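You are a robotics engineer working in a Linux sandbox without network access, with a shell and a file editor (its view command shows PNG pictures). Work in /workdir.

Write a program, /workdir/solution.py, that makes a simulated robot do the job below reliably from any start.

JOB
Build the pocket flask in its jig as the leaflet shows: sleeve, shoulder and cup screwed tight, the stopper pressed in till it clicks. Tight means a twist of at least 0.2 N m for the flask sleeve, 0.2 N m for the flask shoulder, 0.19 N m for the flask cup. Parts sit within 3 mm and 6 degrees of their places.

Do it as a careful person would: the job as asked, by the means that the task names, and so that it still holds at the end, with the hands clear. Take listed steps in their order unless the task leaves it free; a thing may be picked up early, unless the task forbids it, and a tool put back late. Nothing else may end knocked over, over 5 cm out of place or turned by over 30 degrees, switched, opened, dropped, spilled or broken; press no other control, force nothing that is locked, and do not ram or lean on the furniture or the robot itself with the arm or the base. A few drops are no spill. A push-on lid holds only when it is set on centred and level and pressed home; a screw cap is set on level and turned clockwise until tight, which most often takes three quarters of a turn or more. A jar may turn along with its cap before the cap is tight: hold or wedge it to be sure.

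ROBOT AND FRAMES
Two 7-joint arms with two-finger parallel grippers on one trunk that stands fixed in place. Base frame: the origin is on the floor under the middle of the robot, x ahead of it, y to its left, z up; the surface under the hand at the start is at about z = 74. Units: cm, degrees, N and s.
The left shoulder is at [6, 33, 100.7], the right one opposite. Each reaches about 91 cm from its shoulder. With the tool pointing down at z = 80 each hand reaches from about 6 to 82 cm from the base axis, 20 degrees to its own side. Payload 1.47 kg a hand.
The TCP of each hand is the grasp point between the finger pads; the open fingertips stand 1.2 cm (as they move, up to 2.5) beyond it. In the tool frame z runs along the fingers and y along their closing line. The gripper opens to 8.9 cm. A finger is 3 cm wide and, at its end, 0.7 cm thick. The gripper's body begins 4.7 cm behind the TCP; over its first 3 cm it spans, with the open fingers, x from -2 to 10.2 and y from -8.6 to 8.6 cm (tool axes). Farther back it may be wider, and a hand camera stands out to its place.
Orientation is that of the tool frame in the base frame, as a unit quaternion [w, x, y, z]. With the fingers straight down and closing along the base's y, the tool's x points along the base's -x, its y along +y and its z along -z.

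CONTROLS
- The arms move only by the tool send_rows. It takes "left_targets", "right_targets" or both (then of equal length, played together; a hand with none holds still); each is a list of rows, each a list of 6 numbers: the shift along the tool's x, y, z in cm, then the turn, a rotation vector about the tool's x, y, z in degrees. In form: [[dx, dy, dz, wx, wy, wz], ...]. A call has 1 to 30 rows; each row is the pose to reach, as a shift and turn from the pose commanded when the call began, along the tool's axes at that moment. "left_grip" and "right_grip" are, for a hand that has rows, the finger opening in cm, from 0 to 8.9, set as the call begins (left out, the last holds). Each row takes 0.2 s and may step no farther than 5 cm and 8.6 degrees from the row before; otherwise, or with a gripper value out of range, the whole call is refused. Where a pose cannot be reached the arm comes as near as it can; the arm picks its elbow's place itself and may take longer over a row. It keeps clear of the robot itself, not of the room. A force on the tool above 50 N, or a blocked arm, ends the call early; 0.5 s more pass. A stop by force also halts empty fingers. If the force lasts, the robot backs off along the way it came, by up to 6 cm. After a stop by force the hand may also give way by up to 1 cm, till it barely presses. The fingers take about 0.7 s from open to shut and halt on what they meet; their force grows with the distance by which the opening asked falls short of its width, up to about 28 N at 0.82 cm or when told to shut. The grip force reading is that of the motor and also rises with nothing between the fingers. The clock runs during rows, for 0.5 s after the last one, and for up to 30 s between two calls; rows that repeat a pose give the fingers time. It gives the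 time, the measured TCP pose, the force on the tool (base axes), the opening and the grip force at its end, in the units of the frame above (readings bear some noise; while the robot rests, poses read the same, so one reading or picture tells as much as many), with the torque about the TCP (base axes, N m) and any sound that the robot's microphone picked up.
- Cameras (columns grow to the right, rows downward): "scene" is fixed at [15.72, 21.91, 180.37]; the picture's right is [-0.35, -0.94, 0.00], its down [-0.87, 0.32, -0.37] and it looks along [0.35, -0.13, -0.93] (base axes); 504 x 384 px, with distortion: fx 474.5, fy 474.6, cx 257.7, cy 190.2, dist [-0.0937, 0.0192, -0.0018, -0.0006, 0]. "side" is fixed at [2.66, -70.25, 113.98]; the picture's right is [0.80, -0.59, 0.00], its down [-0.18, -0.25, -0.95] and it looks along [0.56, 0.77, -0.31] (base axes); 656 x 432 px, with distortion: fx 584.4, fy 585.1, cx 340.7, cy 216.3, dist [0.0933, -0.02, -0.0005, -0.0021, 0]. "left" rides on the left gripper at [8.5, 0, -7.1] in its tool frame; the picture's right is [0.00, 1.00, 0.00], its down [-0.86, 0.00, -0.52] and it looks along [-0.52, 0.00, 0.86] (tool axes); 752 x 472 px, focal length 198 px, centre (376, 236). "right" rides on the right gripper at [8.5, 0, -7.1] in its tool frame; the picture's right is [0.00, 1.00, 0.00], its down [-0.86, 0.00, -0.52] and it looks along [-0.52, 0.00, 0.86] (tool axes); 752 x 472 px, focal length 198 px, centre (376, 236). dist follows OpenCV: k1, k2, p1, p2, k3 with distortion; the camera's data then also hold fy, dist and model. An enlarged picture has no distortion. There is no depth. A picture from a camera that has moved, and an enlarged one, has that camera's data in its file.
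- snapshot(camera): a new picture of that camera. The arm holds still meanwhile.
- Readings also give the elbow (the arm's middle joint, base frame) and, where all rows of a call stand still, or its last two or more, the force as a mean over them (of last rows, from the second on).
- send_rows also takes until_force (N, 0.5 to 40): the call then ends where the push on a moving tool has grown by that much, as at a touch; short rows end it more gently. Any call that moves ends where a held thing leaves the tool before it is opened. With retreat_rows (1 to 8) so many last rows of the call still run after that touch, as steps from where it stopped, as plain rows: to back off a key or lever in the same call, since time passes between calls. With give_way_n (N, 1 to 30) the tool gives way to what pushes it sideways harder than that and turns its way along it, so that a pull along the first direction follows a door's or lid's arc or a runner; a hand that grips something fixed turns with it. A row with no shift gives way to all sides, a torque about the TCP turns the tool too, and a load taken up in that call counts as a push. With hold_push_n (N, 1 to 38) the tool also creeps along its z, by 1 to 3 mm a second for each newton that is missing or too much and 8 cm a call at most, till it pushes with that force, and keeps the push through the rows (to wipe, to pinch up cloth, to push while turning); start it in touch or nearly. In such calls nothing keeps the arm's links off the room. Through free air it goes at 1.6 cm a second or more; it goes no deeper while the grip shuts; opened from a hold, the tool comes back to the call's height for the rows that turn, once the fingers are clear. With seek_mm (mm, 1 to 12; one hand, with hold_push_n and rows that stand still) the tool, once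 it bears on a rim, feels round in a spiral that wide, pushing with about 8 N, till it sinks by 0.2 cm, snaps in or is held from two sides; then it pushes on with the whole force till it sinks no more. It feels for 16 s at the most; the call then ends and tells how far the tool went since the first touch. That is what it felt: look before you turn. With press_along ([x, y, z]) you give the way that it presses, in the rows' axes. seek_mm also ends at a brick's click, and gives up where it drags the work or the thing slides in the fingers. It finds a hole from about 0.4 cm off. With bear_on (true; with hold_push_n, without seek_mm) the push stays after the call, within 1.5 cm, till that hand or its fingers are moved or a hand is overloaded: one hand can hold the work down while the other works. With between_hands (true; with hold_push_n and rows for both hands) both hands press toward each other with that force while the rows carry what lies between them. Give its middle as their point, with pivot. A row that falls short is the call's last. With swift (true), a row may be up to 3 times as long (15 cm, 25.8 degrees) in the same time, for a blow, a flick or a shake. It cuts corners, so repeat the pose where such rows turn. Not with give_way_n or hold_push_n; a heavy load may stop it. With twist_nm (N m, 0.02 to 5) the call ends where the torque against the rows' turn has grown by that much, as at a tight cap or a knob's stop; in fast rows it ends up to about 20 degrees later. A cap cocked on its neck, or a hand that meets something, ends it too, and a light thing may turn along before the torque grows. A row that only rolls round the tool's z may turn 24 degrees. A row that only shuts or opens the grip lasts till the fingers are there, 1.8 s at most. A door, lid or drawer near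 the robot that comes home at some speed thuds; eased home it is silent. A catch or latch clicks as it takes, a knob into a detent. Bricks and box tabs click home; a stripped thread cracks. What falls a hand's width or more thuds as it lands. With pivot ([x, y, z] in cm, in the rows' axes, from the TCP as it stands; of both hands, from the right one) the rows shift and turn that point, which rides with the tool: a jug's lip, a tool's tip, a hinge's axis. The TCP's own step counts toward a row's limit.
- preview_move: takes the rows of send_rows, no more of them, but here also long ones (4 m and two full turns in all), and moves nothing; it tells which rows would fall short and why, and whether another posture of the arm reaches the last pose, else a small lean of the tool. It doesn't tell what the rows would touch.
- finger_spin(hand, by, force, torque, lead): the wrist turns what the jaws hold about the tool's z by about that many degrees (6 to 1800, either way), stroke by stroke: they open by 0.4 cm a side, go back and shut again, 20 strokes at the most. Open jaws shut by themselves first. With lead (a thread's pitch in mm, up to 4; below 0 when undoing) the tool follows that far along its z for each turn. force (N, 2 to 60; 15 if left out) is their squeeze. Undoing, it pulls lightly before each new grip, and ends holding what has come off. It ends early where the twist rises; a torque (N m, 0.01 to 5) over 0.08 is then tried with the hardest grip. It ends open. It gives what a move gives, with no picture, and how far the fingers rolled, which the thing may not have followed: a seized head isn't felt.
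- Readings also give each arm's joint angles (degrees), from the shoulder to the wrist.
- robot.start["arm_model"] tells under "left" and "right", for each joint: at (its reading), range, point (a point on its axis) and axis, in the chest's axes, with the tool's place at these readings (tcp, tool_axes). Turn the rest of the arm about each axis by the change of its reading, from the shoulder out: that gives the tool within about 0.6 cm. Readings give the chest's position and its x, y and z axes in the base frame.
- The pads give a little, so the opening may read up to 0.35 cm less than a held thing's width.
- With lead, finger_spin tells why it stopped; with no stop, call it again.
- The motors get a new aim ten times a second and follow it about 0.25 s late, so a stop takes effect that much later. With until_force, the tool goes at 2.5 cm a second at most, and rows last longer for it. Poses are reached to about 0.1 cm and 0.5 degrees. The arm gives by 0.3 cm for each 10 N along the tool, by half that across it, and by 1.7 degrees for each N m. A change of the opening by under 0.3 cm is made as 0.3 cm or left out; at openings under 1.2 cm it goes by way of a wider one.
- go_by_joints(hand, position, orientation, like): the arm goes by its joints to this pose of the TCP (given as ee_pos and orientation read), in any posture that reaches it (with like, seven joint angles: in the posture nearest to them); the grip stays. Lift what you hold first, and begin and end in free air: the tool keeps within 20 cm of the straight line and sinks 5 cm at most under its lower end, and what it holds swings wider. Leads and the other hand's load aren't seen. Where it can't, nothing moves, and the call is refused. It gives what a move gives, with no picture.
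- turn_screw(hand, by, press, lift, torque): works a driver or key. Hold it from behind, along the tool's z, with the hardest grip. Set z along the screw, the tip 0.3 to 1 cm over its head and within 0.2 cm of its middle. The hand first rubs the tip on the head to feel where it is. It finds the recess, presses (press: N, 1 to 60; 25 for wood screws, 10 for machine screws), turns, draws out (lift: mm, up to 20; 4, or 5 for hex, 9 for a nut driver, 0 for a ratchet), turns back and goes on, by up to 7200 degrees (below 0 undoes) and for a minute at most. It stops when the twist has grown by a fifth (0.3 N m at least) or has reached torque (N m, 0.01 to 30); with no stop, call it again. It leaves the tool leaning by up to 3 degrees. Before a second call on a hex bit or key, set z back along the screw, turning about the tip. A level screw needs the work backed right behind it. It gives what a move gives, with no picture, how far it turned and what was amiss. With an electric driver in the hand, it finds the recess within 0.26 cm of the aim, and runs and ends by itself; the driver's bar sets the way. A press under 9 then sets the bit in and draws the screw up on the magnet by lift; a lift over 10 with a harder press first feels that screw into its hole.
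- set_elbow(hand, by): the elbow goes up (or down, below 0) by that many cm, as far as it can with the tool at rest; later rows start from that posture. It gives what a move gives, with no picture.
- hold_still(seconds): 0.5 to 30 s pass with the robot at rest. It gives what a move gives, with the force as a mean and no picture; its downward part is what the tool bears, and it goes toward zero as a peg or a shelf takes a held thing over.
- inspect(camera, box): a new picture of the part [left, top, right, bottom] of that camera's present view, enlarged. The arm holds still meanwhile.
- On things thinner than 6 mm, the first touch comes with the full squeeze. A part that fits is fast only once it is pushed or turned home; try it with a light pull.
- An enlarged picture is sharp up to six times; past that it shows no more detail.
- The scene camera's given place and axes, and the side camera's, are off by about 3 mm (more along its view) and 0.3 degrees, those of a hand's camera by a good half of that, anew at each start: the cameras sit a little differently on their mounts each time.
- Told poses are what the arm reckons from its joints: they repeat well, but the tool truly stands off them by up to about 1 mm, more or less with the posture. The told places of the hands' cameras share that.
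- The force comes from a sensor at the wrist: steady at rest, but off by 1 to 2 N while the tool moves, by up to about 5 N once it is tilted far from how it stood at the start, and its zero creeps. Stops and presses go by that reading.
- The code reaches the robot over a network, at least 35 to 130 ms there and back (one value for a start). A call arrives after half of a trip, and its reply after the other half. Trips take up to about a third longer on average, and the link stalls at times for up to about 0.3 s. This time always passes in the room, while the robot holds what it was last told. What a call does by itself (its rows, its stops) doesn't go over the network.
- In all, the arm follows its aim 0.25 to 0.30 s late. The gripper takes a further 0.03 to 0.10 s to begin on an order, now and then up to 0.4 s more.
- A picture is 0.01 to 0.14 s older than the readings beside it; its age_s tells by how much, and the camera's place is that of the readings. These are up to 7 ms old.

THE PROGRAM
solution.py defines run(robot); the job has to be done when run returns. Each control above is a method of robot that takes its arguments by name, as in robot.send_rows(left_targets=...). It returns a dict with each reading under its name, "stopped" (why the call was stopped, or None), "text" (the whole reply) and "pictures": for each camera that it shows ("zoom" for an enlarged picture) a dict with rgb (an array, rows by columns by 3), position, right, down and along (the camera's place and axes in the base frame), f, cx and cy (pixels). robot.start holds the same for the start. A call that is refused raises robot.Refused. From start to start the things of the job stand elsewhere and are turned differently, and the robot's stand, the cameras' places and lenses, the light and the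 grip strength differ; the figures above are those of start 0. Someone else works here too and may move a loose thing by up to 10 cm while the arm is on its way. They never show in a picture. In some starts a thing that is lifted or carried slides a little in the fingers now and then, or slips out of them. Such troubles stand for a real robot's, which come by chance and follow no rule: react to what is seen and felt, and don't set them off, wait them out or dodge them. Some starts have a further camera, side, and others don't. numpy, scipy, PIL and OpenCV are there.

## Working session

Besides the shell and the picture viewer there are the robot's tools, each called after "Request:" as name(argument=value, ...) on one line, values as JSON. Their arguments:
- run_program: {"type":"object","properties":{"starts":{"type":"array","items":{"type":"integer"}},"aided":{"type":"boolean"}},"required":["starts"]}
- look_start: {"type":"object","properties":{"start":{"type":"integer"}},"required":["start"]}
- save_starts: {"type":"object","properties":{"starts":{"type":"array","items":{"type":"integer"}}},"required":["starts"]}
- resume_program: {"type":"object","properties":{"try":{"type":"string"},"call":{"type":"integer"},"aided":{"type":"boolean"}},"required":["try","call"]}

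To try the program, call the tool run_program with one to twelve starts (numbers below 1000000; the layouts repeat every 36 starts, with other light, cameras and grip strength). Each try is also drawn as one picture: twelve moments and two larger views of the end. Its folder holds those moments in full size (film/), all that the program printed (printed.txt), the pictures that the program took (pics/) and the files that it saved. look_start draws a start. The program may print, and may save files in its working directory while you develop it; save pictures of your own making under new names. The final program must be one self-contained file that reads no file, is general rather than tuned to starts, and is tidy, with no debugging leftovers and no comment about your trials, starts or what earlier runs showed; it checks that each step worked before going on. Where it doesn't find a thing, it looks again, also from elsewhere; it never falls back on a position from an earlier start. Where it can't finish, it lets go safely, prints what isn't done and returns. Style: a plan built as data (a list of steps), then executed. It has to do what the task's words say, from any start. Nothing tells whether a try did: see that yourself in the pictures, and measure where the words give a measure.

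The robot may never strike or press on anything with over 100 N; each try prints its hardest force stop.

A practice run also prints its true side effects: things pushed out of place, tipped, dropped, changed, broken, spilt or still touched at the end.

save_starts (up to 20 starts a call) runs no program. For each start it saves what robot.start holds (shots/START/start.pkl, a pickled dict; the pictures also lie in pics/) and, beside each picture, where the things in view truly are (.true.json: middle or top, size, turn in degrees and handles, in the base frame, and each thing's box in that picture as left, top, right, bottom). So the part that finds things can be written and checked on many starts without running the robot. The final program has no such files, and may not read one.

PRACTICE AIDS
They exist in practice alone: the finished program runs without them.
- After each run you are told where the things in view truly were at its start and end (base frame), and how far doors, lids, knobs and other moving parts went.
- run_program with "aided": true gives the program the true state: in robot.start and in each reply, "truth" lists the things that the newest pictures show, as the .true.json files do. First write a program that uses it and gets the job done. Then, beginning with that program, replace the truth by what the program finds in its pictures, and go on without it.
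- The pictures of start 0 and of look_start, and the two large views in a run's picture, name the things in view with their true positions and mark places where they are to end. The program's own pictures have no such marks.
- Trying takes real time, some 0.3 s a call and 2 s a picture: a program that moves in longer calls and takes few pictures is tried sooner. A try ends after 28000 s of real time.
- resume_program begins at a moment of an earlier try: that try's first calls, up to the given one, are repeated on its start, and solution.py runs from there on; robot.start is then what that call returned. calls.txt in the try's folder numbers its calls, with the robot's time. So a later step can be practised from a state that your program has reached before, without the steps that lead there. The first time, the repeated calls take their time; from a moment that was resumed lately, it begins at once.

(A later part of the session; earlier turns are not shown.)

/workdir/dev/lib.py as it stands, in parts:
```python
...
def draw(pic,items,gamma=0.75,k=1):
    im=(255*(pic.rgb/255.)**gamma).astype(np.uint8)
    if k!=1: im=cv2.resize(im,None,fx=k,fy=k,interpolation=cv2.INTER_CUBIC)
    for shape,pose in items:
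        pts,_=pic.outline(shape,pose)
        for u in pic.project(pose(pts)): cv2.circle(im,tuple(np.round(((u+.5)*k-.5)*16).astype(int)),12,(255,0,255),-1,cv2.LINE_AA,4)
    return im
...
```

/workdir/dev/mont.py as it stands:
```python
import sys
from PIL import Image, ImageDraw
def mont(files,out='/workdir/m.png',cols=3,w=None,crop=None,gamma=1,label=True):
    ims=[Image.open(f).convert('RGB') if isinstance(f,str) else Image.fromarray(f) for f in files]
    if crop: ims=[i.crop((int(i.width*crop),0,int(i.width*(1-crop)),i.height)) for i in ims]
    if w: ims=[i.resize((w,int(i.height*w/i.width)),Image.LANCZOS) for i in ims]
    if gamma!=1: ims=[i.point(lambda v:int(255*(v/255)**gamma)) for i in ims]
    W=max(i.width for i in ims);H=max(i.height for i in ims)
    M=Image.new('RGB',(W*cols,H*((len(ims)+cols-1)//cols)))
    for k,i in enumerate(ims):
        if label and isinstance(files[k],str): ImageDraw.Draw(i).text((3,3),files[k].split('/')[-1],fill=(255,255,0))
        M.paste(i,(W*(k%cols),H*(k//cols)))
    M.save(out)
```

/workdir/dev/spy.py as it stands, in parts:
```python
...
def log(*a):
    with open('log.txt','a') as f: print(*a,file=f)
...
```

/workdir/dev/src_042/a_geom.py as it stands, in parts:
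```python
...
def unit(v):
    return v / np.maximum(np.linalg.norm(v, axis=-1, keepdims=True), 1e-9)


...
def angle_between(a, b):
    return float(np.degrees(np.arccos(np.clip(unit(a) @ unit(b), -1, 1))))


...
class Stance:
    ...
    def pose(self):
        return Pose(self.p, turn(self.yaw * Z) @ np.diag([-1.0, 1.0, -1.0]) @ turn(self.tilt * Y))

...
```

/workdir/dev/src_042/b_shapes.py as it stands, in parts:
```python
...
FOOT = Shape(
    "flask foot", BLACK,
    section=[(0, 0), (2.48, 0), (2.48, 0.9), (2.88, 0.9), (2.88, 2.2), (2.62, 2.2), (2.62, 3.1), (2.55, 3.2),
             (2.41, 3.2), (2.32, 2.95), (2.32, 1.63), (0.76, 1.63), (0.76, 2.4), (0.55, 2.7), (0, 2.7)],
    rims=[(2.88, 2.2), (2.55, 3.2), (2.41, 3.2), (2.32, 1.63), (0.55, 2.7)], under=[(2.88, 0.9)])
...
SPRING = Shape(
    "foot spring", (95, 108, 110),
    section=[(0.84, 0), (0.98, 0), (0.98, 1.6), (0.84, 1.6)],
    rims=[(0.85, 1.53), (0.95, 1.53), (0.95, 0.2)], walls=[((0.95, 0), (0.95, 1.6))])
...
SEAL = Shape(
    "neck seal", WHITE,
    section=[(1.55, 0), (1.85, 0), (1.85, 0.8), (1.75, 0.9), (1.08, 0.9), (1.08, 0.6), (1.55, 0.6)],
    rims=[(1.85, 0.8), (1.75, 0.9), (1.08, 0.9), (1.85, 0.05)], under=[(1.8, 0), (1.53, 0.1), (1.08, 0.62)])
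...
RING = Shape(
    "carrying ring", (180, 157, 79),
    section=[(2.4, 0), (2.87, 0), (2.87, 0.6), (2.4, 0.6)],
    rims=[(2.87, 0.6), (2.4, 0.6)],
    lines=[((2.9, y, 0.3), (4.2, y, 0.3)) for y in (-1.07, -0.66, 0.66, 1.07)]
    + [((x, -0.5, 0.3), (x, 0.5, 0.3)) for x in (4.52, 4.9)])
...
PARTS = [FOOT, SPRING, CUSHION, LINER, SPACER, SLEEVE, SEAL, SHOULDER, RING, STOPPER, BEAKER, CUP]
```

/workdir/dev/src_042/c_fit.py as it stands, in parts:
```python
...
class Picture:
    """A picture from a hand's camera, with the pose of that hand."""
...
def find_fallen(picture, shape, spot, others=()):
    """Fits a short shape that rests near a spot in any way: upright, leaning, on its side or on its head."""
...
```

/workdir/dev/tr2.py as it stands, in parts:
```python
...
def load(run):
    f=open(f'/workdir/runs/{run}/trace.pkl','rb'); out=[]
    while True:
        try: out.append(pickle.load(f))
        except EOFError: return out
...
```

```bash
cd /workdir; grep -vE "^    fit|^    [a-z]" runs/049_start3/log.txt | sed -n '1,/TRUTH after flask foot/p' | cut -c1-200 | head -60; echo; grep -vE "^    fit|^    [a-z]" runs/049_start3/log.txt | sed -n '/TRUTH after glass liner/,/TRUTH after spacer/p' | cut -c1-200
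```

```text
SURVEY [51.4 -0.8] wall 53.6 rack -48.8 leaflet 20.6 flask foot [45.6 16.8 76.9] [81.4 50.2 76.9] [65.6 50.4 76.9] [60.6 50.4 76.9] [70.8 50.4 76.9]
 [37 842s] loose glass liner [59.227 26.214 80.25 ] [0. 0. 1.] 0.77
 [40 849s] loose flask foot [45.687 16.638 76.88 ] [-0.604 -0.797  0.   ] 0.64
 [53 899s] way flask foot left [   3.501  -62.    -127.174 -147.607] [36.008 -0.613 75.009]
 [56 904s] loose flask foot [45.702 16.817 76.88 ] [0.602 0.798 0.   ] 0.67
 [56 904s] TROUBLE flask foot it lies otherwise than it seemed to
SURVEY [51.459 -0.962] wall 53.8 rack -48.8 leaflet 20.7 flask foot [45.8 16.8 76.9] [31.   0.8 76.9] [81.2 49.8 76.9] [60.4 49.8 76.9] [67.2 49.8 76.9]
 [91 983s] loose glass liner [59.13  26.321 80.25 ] [0. 0. 1.] 0.75
 [94 989s] loose flask foot [45.71  16.791 76.477] [ 0.345  0.428 -0.835] 0.43
 [98 1004s] loose flask foot [45.594 16.421 76.325] [ 0.631  0.772 -0.079] 0.47
 [102 1020s] loose flask foot [28.606  2.544 78.14 ] [-0.962 -0.003 -0.272] 0.51
 [106 1039s] loose flask foot [31.377  2.284 76.607] [-0.131 -0.407 -0.904] 0.32
 [111 1062s] loose flask foot [81.251 48.7   77.379] [-0.011  0.778  0.628] 0.31
 [114 1069s] loose flask foot [79.21  48.433 76.978] [-0.015  0.765  0.644] 0.31
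 [117 1109s] loose flask foot [58.303 51.365 76.074] [-0.002  0.691  0.723] 0.0
 [120 1144s] loose flask foot [60.186 48.528 78.155] [ 0.004 -0.794 -0.608] 0.36
 [123 1158s] loose flask foot [65.534 51.593 75.874] [-0.007  0.689  0.724] 0.0
 [126 1198s] loose flask foot [68.321 49.242 76.519] [ 0.033 -0.724 -0.689] 0.27
 [126 1198s] TROUBLE flask foot the flask foot does not show where it was looked for
SURVEY [51.459 -0.962] wall 53.8 rack -48.8 leaflet 20.7 flask foot [45.8 16.8 76.9] [52.4 49.8 76.9] [60.4 49.8 76.9] [65.4 49.6 76.9] [38.4 49.8 76.9]
 [161 1312s] loose glass liner [59.116 26.306 80.25 ] [0. 0. 1.] 0.79
 [164 1319s] loose flask foot [45.66  16.766 76.88 ] [-0.604 -0.797  0.   ] 0.61
 [164 1319s] way flask foot left [   3.504  -62.    -127.142 -147.607] [36.008 -0.613 75.009]
 [168 1337s] loose flask foot [45.729 16.811 76.88 ] [0.602 0.798 0.   ] 0.68
 [168 1337s] TROUBLE flask foot it lies otherwise than it seemed to
SURVEY [51.459 -0.962] wall 53.8 rack -48.8 leaflet 20.7 flask foot [45.8 16.8 76.9] [80.2 50.4 76.9] [60.4 50.4 76.9] [74.2 50.4 76.9] [65.6 50.4 76.9]
 [201 1416s] loose glass liner [59.109 26.3   80.25 ] [0. 0. 1.] 0.77
 [204 1422s] loose flask foot [45.655 16.745 76.88 ] [-0.605 -0.796  0.   ] 0.54
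 [208 1439s] loose flask foot [45.68 16.8  76.88] [-0.604 -0.797  0.   ] 0.77
 [208 1439s] way flask foot left [   3.505  -62.    -127.135 -147.607] [36.008 -0.613 75.009]
 [211 1452s] loose flask foot [45.725 16.804 76.88 ] [0.603 0.798 0.   ] 0.66
 [211 1452s] TROUBLE flask foot it lies otherwise than it seemed to
SURVEY [51.459 -0.962] wall 53.8 rack -48.8 leaflet 20.7 flask foot [45.8 16.8 76.9] [30.8  1.  76.9] [81.8 49.8 76.9] [60.  49.8 76.9] [73.4 49.8 76.9]
 [243 1528s] loose glass liner [59.123 26.321 80.25 ] [0. 0. 1.] 0.79
 [246 1534s] loose flask foot [45.627 16.737 76.88 ] [-0.603 -0.798  0.   ] 0.65
 [246 1534s] way flask foot left [   3.503  -62.    -127.09  -147.607] [36.008 -0.613 75.009]
 [250 1552s] loose flask foot [45.605 16.596 76.523] [ 0.591  0.801 -0.091] 0.59
 [250 1552s] TROUBLE flask foot it lies otherwise than it seemed to
SURVEY [51.459 -0.962] wall 53.8 rack -48.8 leaflet 20.7 flask foot [45.8 16.8 76.9] [51.4 49.8 76.9] [77.4 49.8 76.9] [57.8 49.8 76.9] [64.4 49.8 76.9]
 [283 1629s] loose glass liner [59.11  26.327 80.25 ] [0. 0. 1.] 0.74
 [286 1636s] loose flask foot [45.628 16.746 76.88 ] [-0.604 -0.797  0.   ] 0.65
 [286 1636s] way flask foot left [   3.504  -62.    -127.136 -147.607] [36.008 -0.613 75.009]
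 [290 1653s] loose flask foot [45.723 16.798 76.88 ] [-0.602 -0.799  0.   ] 0.75
 [293 1664s] grip 5.75 22.7 [-0.08 -0.37 -0.63]
 [304 1689s] loose flask foot [35.74  -1.075 75.6  ] [0. 0. 1.] 0.88
 [304 1689s] way flask foot left [  0.638   0.    130.    130.   ] [51.459 -0.962 75.2  ]
 [307 1701s] loose flask foot [35.825 -1.119 75.6  ] [0. 0. 1.] 0.89
 [310 1711s] grip 5.81 25.2 [-0.44 -0.04  0.88]
 [316 1719s] put [ 0.023 -0.071  1.154] [ 0.   0.  -0.1]
 [319 1722s] check [ 0.018 -0.047 -0.069] 0.4 0.0 0.91
 [320 1722s] TRUTH after flask foot [51.5, -1.0, 76.8] 90.0 tilt 0 [75.2, 78.4]

 [372 1832s] TRUTH after glass liner [51.6, -1.1, 85.1] -76.0 tilt 0 [78.9, 91.4]
 [372 1832s] way spacer ring right [  0.572   0.    110.    110.   ] [51.459 -0.962 88.7  ]
 [376 1852s] loose spacer ring [37.107  6.847 74.786] [ 0.051 -0.21   0.976] 0.48
 [376 1852s] TROUBLE spacer ring the spacer ring does not show where it was looked for
SURVEY [51.459 -0.962] wall 53.8 rack -48.8 leaflet 20.7 spacer ring [37.   7.  74.6] [55.6 -4.4 74.6] [46.6  1.4 76.6] [64.6 50.6 76.6] [59.6 50.6 76.6]
 [414 1945s] loose spacer ring [36.993  6.972 74.6  ] [-0. -0. -1.] 0.99
 [414 1945s] way spacer ring left [  5.38  140.    220.    287.257] [57.623 34.511 79.312]
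 [418 1963s] loose spacer ring [37.092  7.006 74.6  ] [-0.  0. -1.] 0.89
 [421 1969s] grip 5.24 23.7 [-0.09 -0.17 -0.08]
 [433 2001s] loose spacer ring [59.279 31.053 74.6  ] [0. 0. 1.] 0.86
 [433 2001s] way spacer ring left [ 0.596  0.    50.    50.   ] [51.459 -0.962 88.7  ]
 [437 2010s] loose spacer ring [59.287 31.06  74.6  ] [0. 0. 1.] 0.88
 [440 2017s] grip 5.24 23.4 [ 0.06 -0.28 -0.29]
 [446 2029s] put [ 0.126 -0.157 14.702] [ 0.1 -0.2  0.1]
 [449 2032s] check [ 0.048 -0.156  0.033] 0.2 0.0 0.73
 [450 2032s] TRUTH after spacer ring [51.6, -1.1, 89.3] -38.0 tilt 0 [88.7, 89.9]
```

```bash
cd /workdir; cat dev/tr2.py | head -20; ls runs/049_start3/pics | head -5; ls runs/049_start3/pics | wc -l; sed -n 1,203p src/b_shapes.py
```

```text
import sys,pickle,numpy as np
np.set_printoptions(precision=2,suppress=True,linewidth=220)
def load(run):
    f=open(f'/workdir/runs/{run}/trace.pkl','rb'); out=[]
    while True:
        try: out.append(pickle.load(f))
        except EOFError: return out
if __name__=='__main__':
  T=load(sys.argv[1])
  for n,name,k,d in T[int(sys.argv[2]):int(sys.argv[3])+1]:
    side=k.get('hand') or ('left' if 'left_targets' in k else 'right' if 'right_targets' in k else None)
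    if not side or side+'_ee_pos' not in d: print(n,name); continue
    o={a:b for a,b in k.items() if 'targets' not in a and a not in('hand','position','orientation','like','press_along')}
    print(n,name[:9],side[0],'%.0fs'%d['time_s'],len(k.get(side+'_targets',[])),o,np.array(d[side+'_ee_pos']),'F',np.array(d[side+'_force']),'T',np.array(d[side+'_torque']),'w',d[side+'_gripper_width'],'g',d[side+'_grip_force'],(d['stopped'] or '')[:60],d.get('heard') or '')
1005_zoom.json
1005_zoom.png
1006_scene.json
1006_scene.png
319_left.json
408
# ---------------------------------------------------------------- the things on the bench

@dataclass(eq=False)
class Shape:
    """A turned body. Its frame has the origin in the middle of its underside and z up."""
    name: str
    colour: tuple
    section: list           # closed half section as (radius, height) corners
    rims: list              # the corners that show as edges in a picture
    walls: list = ()        # pairs of corners whose surface shows as an outline
    lines: list = ()        # straight edges, as pairs of points
    bends: list = ()        # corners that show only where they are part of the outline
    under: list = ()        # more rims, which show when it has fallen over
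    lying: float = 90       # its tilt when it lies on its side

    @cached_property
    def radius(self):
        return max(r for r, _ in self.section)

    @cached_property
    def height(self):
        return max(z for _, z in self.section)

    @property
    def long(self):
        return self.height > 3 * self.radius

    @property
    def flat(self):
        return self.height < 0.6 * self.radius

    @cached_property
    def all_round(self):
        """The shape with the edges that show from any side."""
        def apart(corners, others):
            return [a for a in corners if all(np.hypot(a[0] - b[0], a[1] - b[1]) > 0.11 for b in others)]

        walls = [(a, b) for a, b in zip(self.section, self.section[1:]) if b[1] - a[1] > 0.3]
        rims = [*self.under, *apart(self.rims, self.under)]
        bends = apart([end for wall in walls for end in wall], rims)
        return replace(self, rims=rims, walls=walls, bends=bends) if self.under else self

    @cached_property
    def _filled(self):
        grid = np.zeros((int(self.height * 50) + 5, int(self.radius * 50) + 3), np.uint8)
        cv2.fillPoly(grid, [np.int32(np.round(np.array(self.section) * 50 + [0, 2]))], 1)
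        return cv2.erode(grid, np.ones((3, 3), np.uint8)) > 0

    def middle(self, pose):
        return pose([0, 0, self.height / 2])

    def spot(self, pose):
        """The point of the bench under its middle."""
        return np.r_[self.middle(pose)[:2], BENCH]

    def flipped(self, pose):
        """The pose turned end for end."""
        return pose @ Pose(self.height * Z, turn(180 * Y))

    def top(self, pose):
        """The height of its highest point."""
        up = min(abs(pose.axis[2]), 1)
        return self.middle(pose)[2] + up * self.height / 2 + np.sqrt(1 - up ** 2) * self.radius

    def distance(self, points):
        """How far points in its frame are from the cylinder round it; below 0 inside."""
        out = np.hypot(points[..., 0], points[..., 1]) - self.radius
        up = np.abs(points[..., 2] - self.height / 2) - self.height / 2
        return np.hypot(np.maximum(out, 0), np.maximum(up, 0)) + np.minimum(np.maximum(out, up), 0)

    def hides(self, points, eye):
        """Which of the points this body hides from the eye, both given in its frame."""
        along = np.arange(0.12, np.hypot(2 * self.radius, self.height), 0.05)
        ray = points[:, None] + along[:, None] * unit(eye - points)[:, None]
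        rows, columns = self._filled.shape
        row = np.clip(np.round(ray[..., 2] * 50).astype(int) + 2, 0, rows - 1)
        column = np.minimum(np.round(np.hypot(ray[..., 0], ray[..., 1]) * 50).astype(int), columns - 1)
        return self._filled[row, column].any(1)

    def edges(self, eye, gap=0.15):
        """Points and directions of the edges that show from the eye, in the body's frame."""
        points, ways, lines = [], [], list(self.lines)
        for r, z in [*self.rims, *self.bends]:
            outward = compass(max(32, int(2 * np.pi * r / gap)))
            circle = r * outward + z * Z
            kept = ~self.hides(circle, 2 * circle - eye) if (r, z) in self.bends else slice(None)
            points.append(circle[kept])
            ways.append(np.cross(Z, outward[kept]))
        for (r0, z0), (r1, z1) in self.walls:
            cosine = (r0 + (eye[2] - z0) * (r1 - r0) / (z1 - z0)) / max(np.hypot(*eye[:2]), 1e-6)
            if abs(cosine) < 0.95:
                for a in np.arctan2(eye[1], eye[0]) + np.arccos(cosine) * np.array([-1, 1]):
                    lines.append([(r * np.cos(a), r * np.sin(a), z) for r, z in ((r0, z0), (r1, z1))])
        for a, b in np.array(lines, float):
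            count = max(2, int(np.linalg.norm(b - a) / gap))
            points.append(a + np.linspace(0.1, 0.9, count)[:, None] * (b - a))
            ways.append(np.tile(unit(b - a), (count, 1)))
        points, ways = np.concatenate(points), np.concatenate(ways)
        shown = ~self.hides(points, eye)
        return points[shown], ways[shown]

    def skin(self, eye):
        """Points of the surface that face the eye, in the body's frame."""
        corners, points = np.array(self.section), []
        for a, b in zip(corners, np.roll(corners, -1, axis=0)):
            (dr, dz), count = unit(b - a), int(np.linalg.norm(b - a) + 0.87)
            for r, z in a + np.outer((np.arange(count) + 0.5) / count, b - a):
                outward = compass(int(6 * r) + 4)
                points.append((r * outward + z * Z)[(dz * outward - dr * Z) @ unit(eye) > 0.6])
        points = np.concatenate(points)
        return points[~self.hides(points, eye)]


def resting(shape, spot, toward=0.0, tilt=0.0):
    """The pose of a shape that touches the floor with its middle over a spot, tilted toward this heading."""
    axes = turn(toward * Z) @ turn(tilt * Y)
    lowest = min(z * axes[2, 2] - r * abs(axes[2, 0]) for r, z in shape.section)
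    return Pose(spot - lowest * Z - axes[:, 2] * [1, 1, 0] * shape.height / 2, axes)


def hexagon(radius, z):
    corners = radius * compass(6) + z * Z
    return list(zip(corners, np.roll(corners, 1, axis=0)))


BLACK, WHITE, TEAL = (26, 29, 30), (175, 181, 188), (50, 106, 122)

JIG = Shape(
    "jig", WHITE,
    section=[(0, 0), (3.99, 0), (3.99, 2.0), (2.97, 2.0), (2.97, 1.2), (0, 1.2)],
    rims=[(3.99, 2.0)], lines=hexagon(2.955, 2.0))
STAND = Shape(
    "round stand", WHITE,
    section=[(0, 0), (3.03, 0), (3.03, 2.8), (2.45, 2.8), (2.45, 0.8), (0, 0.8)],
    rims=[(3.03, 2.8), (2.45, 2.8)])
BOSS = Shape("boss for the carrying ring", WHITE, section=[(0, 0), (2.25, 0), (2.25, 2.8), (0, 2.8)], rims=[(2.25, 2.8)])
PEG = Shape("peg", WHITE, section=[(0, 0), (0.75, 0), (0.75, 1.6), (0, 1.6)], rims=[(0.75, 1.6)])
FIXTURES = [JIG, STAND, BOSS, PEG]

FOOT = Shape(
    "flask foot", BLACK,
    section=[(0, 0), (2.48, 0), (2.48, 0.9), (2.88, 0.9), (2.88, 2.2), (2.62, 2.2), (2.62, 3.1), (2.55, 3.2),
             (2.41, 3.2), (2.32, 2.95), (2.32, 1.63), (0.76, 1.63), (0.76, 2.4), (0.55, 2.7), (0, 2.7)],
    rims=[(2.88, 2.2), (2.55, 3.2), (2.41, 3.2), (2.32, 1.63), (0.55, 2.7)], under=[(2.88, 0.9)])
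FOOT_HEXAGON = Shape("foot's hexagon", BLACK, FOOT.section, rims=[], lines=hexagon(2.86, 0.1))
SPRING = Shape(
    "foot spring", (95, 108, 110),
    section=[(0.84, 0), (0.98, 0), (0.98, 1.6), (0.84, 1.6)],
    rims=[(0.85, 1.53), (0.95, 1.53), (0.95, 0.2)], walls=[((0.95, 0), (0.95, 1.6))])
COILS = replace(SPRING, rims=[(0.95, z) for z in np.linspace(0.03, 1.57, 12)])
CUSHION = Shape(
    "liner cushion", (78, 37, 35),
    section=[(0, 0), (2.26, 0), (2.26, 0.6), (2.59, 0.6), (2.59, 2.2), (2.39, 2.2), (2.33, 0.8), (0, 0.8)],
    rims=[(2.585, 2.2), (2.39, 2.2), (2.59, 0.6)], walls=[((2.59, 0.6), (2.59, 2.2))], under=[(2.26, 0)])
LINER = Shape(
    "glass liner", (143, 144, 148),
    section=[(0, 0), (1.9, 0), (2.26, 0.7), (2.26, 9.77), (1.48, 10.8), (1.48, 12.36), (1.33, 12.5), (1.27, 12.5),
             (1.12, 12.36), (1.12, 9), (0, 9)],
    rims=[(1.48, 12.36), (1.12, 12.36)], bends=[(2.26, 9.77), (2.26, 0.7), (1.9, 0)],
    walls=[((2.26, 0.7), (2.26, 9.77)), ((2.26, 9.77), (1.48, 10.8)), ((1.48, 10.8), (1.48, 12.36))])
SPACER = Shape(
    "spacer ring", (166, 166, 156),
    section=[(2.27, 0), (2.62, 0), (2.62, 0.85), (2.445, 1.2), (1.8, 1.2), (1.8, 0.75)],
    rims=[(2.445, 1.2), (1.8, 1.2), (2.62, 0.85), (2.62, 0)], under=[(2.27, 0)])
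SLEEVE = Shape(
    "flask sleeve", TEAL,
    section=[(2.8, 0), (2.92, 0), (2.92, 13.3), (2.885, 13.4), (2.67, 13.4), (2.67, 0.3)],
    rims=[(2.885, 13.4), (2.67, 13.4), (2.92, 0.05), (2.8, 0)], walls=[((2.92, 0), (2.92, 13.3))])
SLEEVE_END = Shape("sleeve's end", TEAL, SLEEVE.section, rims=[(2.9, 13.38)], walls=[((2.92, 9), (2.92, 13.3))])
SLEEVE_THREAD = Shape("thread in the sleeve's top", TEAL, SLEEVE.section, rims=[(2.62, 12.8)])
SEAL = Shape(
    "neck seal", WHITE,
    section=[(1.55, 0), (1.85, 0), (1.85, 0.8), (1.75, 0.9), (1.08, 0.9), (1.08, 0.6), (1.55, 0.6)],
    rims=[(1.85, 0.8), (1.75, 0.9), (1.08, 0.9), (1.85, 0.05)], under=[(1.8, 0), (1.53, 0.1), (1.08, 0.62)])
SHOULDER = Shape(
    "flask shoulder", BLACK,
    section=[(2.34, 0), (2.6, 0), (2.6, 0.8), (2.88, 0.8), (2.88, 1.55), (2.69, 1.83), (2.37, 1.83), (2.37, 3.3),
             (2.28, 3.4), (1.94, 3.4), (1.94, 3.9), (1.83, 4.0), (1.34, 4.0), (1.23, 3.9), (1.23, 1.8), (2.3, 1.7)],
    rims=[(2.88, 1.55), (2.69, 1.83), (2.28, 3.4), (1.94, 3.9), (1.83, 4.0), (1.34, 4.0), (1.23, 3.9)],
    under=[(2.34, 0), (2.56, 0), (2.88, 0.8), (1.23, 1.8)], lying=108)
RING = Shape(
    "carrying ring", (180, 157, 79),
    section=[(2.4, 0), (2.87, 0), (2.87, 0.6), (2.4, 0.6)],
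    rims=[(2.87, 0.6), (2.4, 0.6)],
    lines=[((2.9, y, 0.3), (4.2, y, 0.3)) for y in (-1.07, -0.66, 0.66, 1.07)]
    + [((x, -0.5, 0.3), (x, 0.5, 0.3)) for x in (4.52, 4.9)])
RING_LOOP = replace(RING, rims=[])
STOPPER = Shape(
    "flask stopper", (165, 60, 57),
    section=[(0, 0), (1.11, 0), (1.22, 0.14), (1.22, 1.2), (1.6, 1.2), (1.6, 2.48), (1.47, 2.6), (0, 2.6)],
    rims=[(1.6, 2.48), (1.47, 2.6), (1.6, 1.2)], walls=[((1.6, 1.2), (1.6, 2.48))],
    under=[(1.11, 0), (1.22, 0.14), (1.22, 1.2)])
BEAKER = Shape(
    "inner beaker", WHITE,
    section=[(2.02, 0), (2.21, 0), (2.21, 2.35), (2.11, 2.6), (0, 2.6), (0, 2.38), (1.82, 2.38), (2.02, 2.18)],
    rims=[(2.11, 2.6), (2.21, 0.1)], walls=[((2.21, 0), (2.21, 2.35))], under=[(2.24, 0), (2.03, 0.05), (2.02, 2.18)])
CUP = Shape(
    "flask cup", TEAL,
    section=[(2.42, 0), (2.73, 0), (2.73, 3.65), (2.615, 4.0), (0, 4.0), (0, 3.78), (2.22, 3.78), (2.42, 3.58)],
    rims=[(2.615, 4.0), (2.73, 0.15)], walls=[((2.73, 0), (2.73, 3.65))], under=[(2.74, 0.05), (2.42, 0.06), (2.42, 3.58)])
PARTS = [FOOT, SPRING, CUSHION, LINER, SPACER, SLEEVE, SEAL, SHOULDER, RING, STOPPER, BEAKER, CUP]
```

```bash
cd /workdir; sed -n 120,232p src/f_arm.py
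```

```text
            reply = getattr(self.robot, control)(**arguments)
        except self.robot.Refused as refusal:
            raise Trouble(str(refusal)) from None
        self.heard += str(reply.get("heard") or "")
        return reply

    def call(self, control, **arguments):
        """Runs a control that leaves the tool at rest."""
        self.reading = self.ask(control, hand=self.side, **arguments)
        self.aim = self.pose

    def take_posture(self, joints, pose=None):
        """Sets the arm to the posture nearest to these joint angles, with the tool at this pose or where it is."""
        pose = pose or self.pose
        x, y, z, w = Rotation.from_matrix(pose.R).as_quat().tolist()
        with suppress(Trouble):
            self.call("go_by_joints", position=pose.p.tolist(), orientation=[w, x, y, z], like=joints)

    def send(self, poses, grip=None, **options):
        """Plays poses as rows; returns why the call was stopped, if it was."""
        steps = [self.aim.inverse @ pose for pose in poses]
        options[self.side + "_targets"] = [
            np.r_[step.p, Rotation.from_matrix(step.R).as_rotvec(degrees=True)].tolist() for step in steps]
        if grip is not None:
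            options[self.side + "_grip"] = float(np.clip(grip, 0, 8.9))
        self.reading = self.ask("send_rows", **options)
        stopped = self.reading["stopped"]
        self.aim, now = poses[-1], self.pose
        astray = stopped or "hold_push_n" in options or np.linalg.norm(now.p - self.aim.p) > 0.3
        trust = 1.0 if astray else 0.25 if np.linalg.norm(self.force) < 3 else 0.0
        twist = Rotation.from_matrix(now.R @ self.aim.R.T).as_rotvec(degrees=True)
        self.aim = Pose(self.aim.p + trust * (now.p - self.aim.p), turn(trust * twist) @ self.aim.R)
        return stopped

    def line(self, *stops, step=3.6, start=None):
        """Stances in even steps through the stops, from the start or from where the tool stands."""
        stances = [start or self.stance]
        for stop in stops:
            last = np.r_[stances[-1].p, stances[-1].yaw, stances[-1].tilt]
            way = np.r_[stop.p, stop.yaw, stop.tilt] - last
            count = int(np.ceil(max(np.linalg.norm(way[:3]) / step, np.linalg.norm(way[3:]) / 7.5)))
            stances += [Stance(s[:3], *s[3:]) for s in last + np.outer(np.arange(1, count + 1), way) / max(count, 1)]
        return stances[1:] or stances

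    def unease(self, joints, poses):
        """Along a way from this posture: 1 or more with the elbow far out, a joint near its stop or two joints in line."""
        worst = []
        for pose in poses:
            joints = self.chain.track(joints, pose)
            elbow, wrist = self.chain.forward(joints)[1][3:5] - self.shoulder
            aside = abs(unit(np.cross(wrist, Z)) @ elbow)
            margin = np.minimum(joints - self.chain.range[:, 0], self.chain.range[:, 1] - joints).min()
            outward = self.sign * (elbow + self.shoulder)[1] - self.outermost
            worst.append(max(aside / 12, 1 + outward / 3, 1 + (8 - margin) / 30, 1 + (12 - abs(joints[5])) / 20,
                             1 + (35 - np.hypot(joints[1], abs(joints[2]) - 90)) / 30))
        return np.array(worst)

    def ease_elbow(self, poses):
        """Swings the elbow if the way ahead calls for it; tells how many of the poses are then safe to play."""
        joints = np.array(self.read("joint angles"))
        unease = self.unease(joints, poses)
        if unease.max() > 1:
            ways = [(self.unease(swung, [self.aim] + poses), swung) for swung in self.chain.swings(joints)]
            eased, swung = min(ways, key=lambda way: np.maximum(way[0], 0.7).mean() + 3 * max(way[0][:6].max(), 1))
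            if np.maximum(eased, 1).mean() < np.maximum(unease, 1).mean() - 0.002 or eased.max() < 1:
                self.take_posture(swung.tolist())
                unease = self.unease(np.array(self.read("joint angles")), poses)
        return max(3, int(np.argmax(np.r_[unease > max(1, unease[0]), True])))

    def follow(self, stances, grip=None, ease=False, **options):
        """Goes through the stances and comes to rest."""
        poses = [stance.pose for stance in stances]
        while poses:
            count = self.ease_elbow(poses[:28]) if ease else 28
            now, poses = poses[:count], poses[count:]
            stopped = self.send(now + now[-1:] * 2, grip, **options)
            if stopped:
                raise Trouble(stopped)

    def move(self, *stops, step=3.6):
        """Goes straight through stances nearby, turning the short way round."""
        yaw = self.stance.yaw
        self.follow(self.line(*(replace(stop, yaw=yaw + wrap(stop.yaw - yaw)) for stop in stops), step=step))

    def feel(self, goal, force=3.0, step=0.25):
        """Goes slowly to the goal, allowing for how the tool stands off its aim; tells whether it touched."""
        way = goal - self.pose.p
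        count = int(np.clip(np.ceil(np.linalg.norm(way) / step), 1, 28))
        poses = [self.aim.shifted(way * (k + 1) / count) for k in range(count)]
        return bool(self.send(poses + poses[-1:] * 2, until_force=force))

    def bear(self, force, rows, **options):
        """Presses straight down and then rests where that has brought the tool."""
        if not self.send([self.aim] * rows, hold_push_n=force, press_along=(self.aim.R.T @ -Z).tolist(), **options):
            self.take_posture(self.read("joint angles"))

    def grip(self, opening):
        self.send([self.aim] * 4, opening)

    def look(self, point=None, radius=None):
        """A picture from the hand's camera: all it sees, or enlarged round a ball at this point."""
        if point is None:
            shot = self.ask("snapshot", camera=self.side)["pictures"][self.side]
        else:
            local = CAMERA_AXES @ (self.pose.inverse(point) - CAMERA_AT)
            stretch = np.linalg.norm(local) / local[2]
            half = np.clip(FOCAL * radius * stretch / local[2], 40, 235) * MIDDLE / MIDDLE[1]
            middle = np.clip(MIDDLE + FOCAL * local[:2] / local[2], half, 2 * MIDDLE - half)
            box = [int(v) for v in np.r_[middle - half, middle + half]]
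            shot = self.ask("inspect", camera=self.side, box=box)["pictures"]["zoom"]
        return Picture(shot, self.pose.p, self.opening, self.mount)
```

```bash
cd /workdir; cat > dev/pic.py <<'P'
from lib import *
from tr2 import load
from PIL import Image
_c={}
def pic(run,n):
    """The hand-camera picture of call n of the program's own count."""
    if run not in _c:
        _c[run]=(load(run),[(f,json.load(open(f))) for f in sorted(glob.glob(f'/workdir/runs/{run}/pics/*.json')) if 'true' not in f])
    T,J=_c[run]; _,name,k,d=T[n]; side=k['camera']; z=dict(d['pictures']['zoom' if name=='inspect' else side])
    f=min((j for j in J if abs(j[1]['f']-z['f'])<.01 and abs(j[1]['cx']-z['cx'])<.1),key=lambda j:np.abs(np.array(j[1]['position'])-z['position']).sum())[0]
    z['rgb']=np.array(Image.open(f[:-4]+'png').convert('RGB'))
    m=n
    while side+'_ee_pos' not in T[m][3]: m-=1
    return Picture(z,T[m][3][side+'_ee_pos'],T[m][3][side+'_gripper_width'])
P
cd dev; python3 - <<'P'
from pic import *
ims=[]
for n,spot in((40,(45.7,16.7)),(56,(45.7,16.7)),(94,(45.7,16.7)),(290,(45.7,16.7))):
    p=pic('049_start3',n); f=find_fallen(p,FOOT,np.r_[spot,74])
    a=draw(p,[(FOOT.all_round,f.pose)],gamma=.5); print(n,f.pose.axis,f.match,f.expected); ims.append(np.ascontiguousarray(a[:,126:626]))
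for n,spot in((298,(76.4,-13)),(335,(76.6,-3.8))):
    p=pic('048_start9',n); f=find_fallen(p,SEAL,np.r_[spot,74])
    a=draw(p,[(SEAL.all_round,f.pose)],gamma=.7); print(n,f.pose.axis,f.match,f.expected); ims.append(np.ascontiguousarray(a[:,126:626]))
mont(ims,cols=3)
P
```

```text
40 [ 0.37  0.42 -0.83] 0.3804347826086957 0
56 [0.6 0.8 0. ] 0.672093023255814 0
94 [-0.6 -0.8  0. ] 0.6465696465696466 0
290 [0.6 0.8 0. ] 0.6456876456876457 0
298 [ 0.79 -0.01  0.62] 0.7178217821782178 0
335 [-0.98  0.01  0.2 ] 0.0 0
```

View /workdir/m.png

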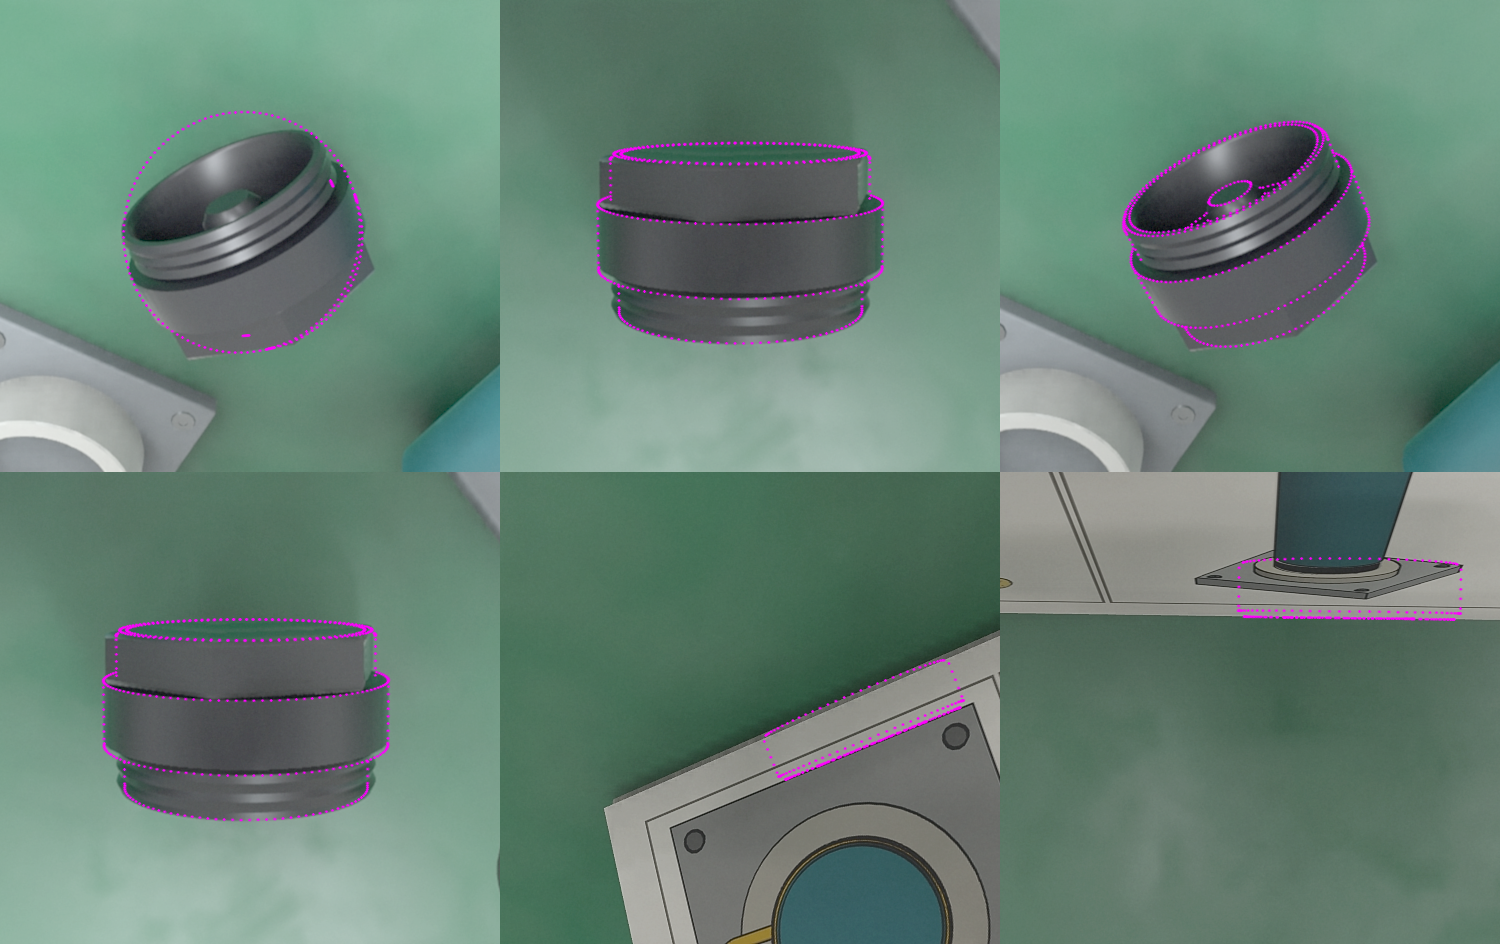

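```bash
cd /workdir/dev; cat > fs.py <<'P'
from pic import *
import re
N={v.name:v for v in PARTS}
def cases():
    out=[]
    for lg in sorted(glob.glob('/workdir/runs/0[3-4]*/log.txt')):
        run=lg.split('/')[-2]
        for l in open(lg):
            m=re.match(r' \[(\d+) \d+s\] loose ([a-z ]+) \[([^\]]*)\] \[([^\]]*)\] ([\d.]+)',l)
            if not m: continue
            S=N[m[2]]; c=np.array(m[3].split(),float); a=np.array(m[4].split(),float)
            if S.long or S in(RING,SPRING) or a[2]>.7: continue
            out.append((run,int(m[1]),S,c,a,float(m[5])))
    return out
if __name__=='__main__':
    C=cases(); print(len(C))
    from collections import Counter
    print(Counter((c[2].name,c[5]>.55) for c in C))
    for run,n,S,c,a,m in C:
        if m<.55: continue
        try: p=pic(run,n)
        except Exception as e: print(run,n,'no pic'); continue
        print(run[:3],n,S.name.split()[-1],c.round(0),'tilt %.0f'%angle_between(a,Z),'m',m,'view %.2f'%(a@unit(p.eye-c)),end=' | ')
P
python3 fs.py | fold -w 4000
```

```text
170
Counter({('neck seal', True): 77, ('neck seal', False): 40, ('flask foot', True): 15, ('flask cup', True): 14, ('flask foot', False): 12, ('spacer ring', False): 8, ('spacer ring', True): 4})
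030 293 seal [60.  3. 78.] tilt 79 m 0.62 view 0.02 | 030 336 seal [64. 10. 74.] tilt 104 m 0.61 view 0.01 | 030 371 seal [62.  1. 75.] tilt 109 m 0.81 view 0.03 | 030 411 seal [61.  2. 76.] tilt 112 m 0.79 view 0.03 | 030 455 seal [64. 10. 76.] tilt 90 m 0.69 view 0.03 | 030 494 seal [61.  5. 77.] tilt 113 m 0.66 view 0.03 | 030 498 seal [61.  7. 76.] tilt 139 m 0.58 view 0.02 | 030 539 seal [61.  4. 77.] tilt 111 m 0.71 view 0.03 | 030 543 seal [60.  7. 76.] tilt 138 m 0.8 view 0.02 | 030 606 seal [60.  3. 77.] tilt 80 m 0.62 view 0.02 | 030 357 seal [61. -5. 77.] tilt 113 m 0.63 view 0.02 | 030 360 seal [62. -2. 75.] tilt 139 m 0.79 view 0.02 | 030 400 seal [60. -7. 78.] tilt 112 m 0.64 view 0.02 | 030 403 seal [62. -9. 75.] tilt 137 m 0.76 view 0.02 | 030 445 seal [ 71. -54.  77.] tilt 86 m 0.8 view 0.01 | 030 312 seal [61.  0. 76.] tilt 112 m 0.68 view 0.02 | 030 315 seal [60.  2. 76.] tilt 139 m 0.82 view 0.02 | 030 354 seal [60. -1. 76.] tilt 79 m 0.66 view 0.02 | 030 390 seal [60. -2. 77.] tilt 79 m 0.67 view 0.02 | 030 430 seal [63. -6. 75.] tilt 104 m 0.8 view 0.02 | 030 466 seal [60. -1. 75.] tilt 79 m 0.67 view 0.02 | 030 501 seal [61.  0. 76.] tilt 112 m 0.71 view 0.02 | 030 504 seal [61. -1. 76.] tilt 139 m 0.85 view 0.02 | 030 543 seal [61.  0. 76.] tilt 112 m 0.68 view 0.02 | 030 546 seal [61. -1. 76.] tilt 139 m 0.86 view 0.02 | 030 583 seal [61. -0. 77.] tilt 112 m 0.71 view 0.02 | 030 586 seal [61. -0. 76.] tilt 139 m 0.87 view 0.02 | 030 627 seal [60. -1. 76.] tilt 79 m 0.67 view 0.02 | 030 50 foot [79. 54. 75.] tilt 138 m 0.56 view 0.07 | 032 258 seal [73. 21. 76.] tilt 67 m 0.72 view 0.03 | 032 261 seal [75. 20. 76.] tilt 74 m 0.67 view 0.03 | 032 294 seal [73. 19. 77.] tilt 68 m 0.74 view 0.03 | 032 328 seal [77. -5. 77.] tilt 76 m 0.58 view 0.08 |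 032 370 seal [76. -5. 76.] tilt 80 m 0.66 view 0.02 | 032 406 seal [64. 57. 75.] tilt 139 m 0.69 view 0.02 | 032 408 seal [64. 56. 76.] tilt 135 m 0.71 view 0.02 | 032 443 seal [76. -4. 76.] tilt 49 m 0.59 view 0.02 | 032 480 seal [73. 21. 76.] tilt 67 m 0.67 view 0.03 | 032 518 seal [73. 21. 77.] tilt 68 m 0.68 view 0.03 | 032 558 seal [75. -5. 76.] tilt 90 m 0.67 view 0.05 | 032 286 seal [52. 28. 74.] tilt 180 m 0.95 view -0.86 | 032 290 seal [52. 28. 74.] tilt 180 m 0.97 view -0.39 | 032 346 seal [61. 43. 74.] tilt 180 m 0.92 view -0.86 | 032 351 seal [61. 43. 75.] tilt 174 m 0.85 view -0.99 | 032 278 seal [86. -2. 75.] tilt 95 m 0.67 view 0.02 | 032 330 seal [70. 46. 76.] tilt 142 m 0.73 view 0.02 | 032 373 seal [ 71. -56.  76.] tilt 90 m 0.62 view -0.02 | 032 415 seal [86. -3. 75.] tilt 95 m 0.8 view 0.02 | 032 464 seal [86. -2. 76.] tilt 86 m 0.72 view -0.02 | 032 502 seal [ 76. -53.  76.] tilt 49 m 0.75 view 0.03 | 032 505 seal [ 76. -55.  75.] tilt 149 m 0.76 view 0.05 | 032 252 seal [67. 65. 77.] tilt 142 m 0.7 view -0.00 | 032 286 seal [76.  0. 76.] tilt 78 m 0.71 view 0.03 | 032 323 seal [34.  3. 76.] tilt 76 m 0.62 view 0.02 | 032 328 seal [31.  4. 77.] tilt 58 m 0.65 view 0.04 | 032 364 seal [53.  9. 76.] tilt 111 m 0.61 view 0.01 | 032 383 seal [53.  9. 75.] tilt 140 m 0.83 view 0.02 | 032 422 seal [76.  1. 76.] tilt 102 m 0.65 view -0.03 | 032 459 seal [76.  1. 75.] tilt 78 m 0.7 view 0.03 | 032 494 seal [76.  0. 75.] tilt 78 m 0.71 view 0.03 | 032 531 seal [75.  3. 76.] tilt 78 m 0.76 view 0.03 | 032 568 seal [33.  1. 77.] tilt 104 m 0.67 view 0.04 | 032 570 seal [34.  1. 76.] tilt 149 m 0.76 view 0.03 | 047 76 cup [66. 30. 77.] tilt 90 m 0.77 view 0.43 | 047 79 cup [66. 30. 77.] tilt 90 m 0.77 view 0.01 | 047 92 cup [66. 20. 77.] tilt 90 m 0.77 view 0.39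 | 047 96 cup [66. 20. 77.] tilt 90 m 0.81 view 0.04 | 047 132 seal [37. -1. 76.] tilt 90 m 0.96 view 0.23 | 047 136 seal [37. -1. 76.] tilt 90 m 0.95 view 0.88 | 047 72 cup [ 64. -39.  77.] tilt 90 m 0.79 view -0.37 | 047 75 cup [ 64. -39.  77.] tilt 90 m 0.8 view 0.00 | 047 88 cup [ 69. -27.  77.] tilt 90 m 0.83 view -0.42 | 047 91 cup [ 69. -27.  77.] tilt 90 m 0.77 view -0.00 | 047 150 foot
 [35.  5. 77.] tilt 90 m 0.68 view 0.32 | 047 153 foot [35.  5. 77.] tilt 90 m 0.67 view 0.00 | 047 167 foot [46. 17. 77.] tilt 90 m 0.63 view 0.41 | 047 171 foot [46. 17. 77.] tilt 90 m 0.67 view 0.17 | 047 226 seal [ 44. -18.  76.] tilt 90 m 0.81 view -0.45 | 047 228 seal [ 44. -18.  76.] tilt 90 m 0.92 view -0.12 | 047 72 cup [ 48. -30.  77.] tilt 90 m 0.84 view -0.44 | 047 75 cup [ 48. -30.  77.] tilt 90 m 0.85 view -0.00 | 047 88 cup [ 53. -31.  77.] tilt 90 m 0.8 view -0.41 | 047 92 cup [ 53. -31.  77.] tilt 90 m 0.98 view 0.87 | 047 129 seal [ 53. -15.  76.] tilt 80 m 0.57 view 0.78 | 047 131 seal [ 53. -14.  74.] tilt 180 m 0.99 view -0.60 | 048 159 ring [70. 37. 75.] tilt 180 m 0.99 view -0.86 | 048 163 ring [70. 37. 75.] tilt 180 m 0.9 view -0.40 | 048 298 seal [ 77. -12.  76.] tilt 128 m 0.78 view -0.03 | 048 335 seal [79. -5. 77.] tilt 79 m 0.77 view 0.03 | 048 374 seal [79. -6. 76.] tilt 78 m 0.69 view 0.03 | 048 414 seal [79. -5. 76.] tilt 78 m 0.68 view 0.03 | 048 455 seal [ 78. -11.  76.] tilt 53 m 0.73 view 0.03 | 048 492 seal [ 77. -11.  76.] tilt 124 m 0.9 view 0.02 | 048 529 seal [79. -5. 77.] tilt 78 m 0.71 view 0.03 | 048 570 seal [ 78. -11.  76.] tilt 124 m 0.86 view 0.02 | 048 614 seal [ 78. -12.  76.] tilt 52 m 0.73 view 0.03 | 049 40 foot [46. 17. 77.] tilt 90 m 0.64 view 0.41 | 049 56 foot [46. 17. 77.] tilt 90 m 0.67 view 0.17 | 049 164 foot [46. 17. 77.]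 tilt 90 m 0.61 view 0.41 | 049 168 foot [46. 17. 77.] tilt 90 m 0.68 view 0.18 | 049 208 foot [46. 17. 77.] tilt 90 m 0.77 view -0.18 | 049 211 foot [46. 17. 77.] tilt 90 m 0.66 view 0.18 | 049 246 foot [46. 17. 77.] tilt 90 m 0.65 view 0.41 | 049 250 foot [46. 17. 77.] tilt 95 m 0.59 view 0.09 | 049 286 foot [46. 17. 77.] tilt 90 m 0.65 view 0.41 | 049 290 foot [46. 17. 77.] tilt 90 m 0.75 view -0.17 | 049 414 ring [37.  7. 75.] tilt 180 m 0.99 view -0.86 | 049 418 ring [37.  7. 75.] tilt 180 m 0.89 view -0.41 | 049 641 cup [ 69. -27.  77.] tilt 90 m 0.74 view -0.43 | 049 644 cup [ 69. -27.  77.] tilt 90 m 0.93 view 0.51 | 
```

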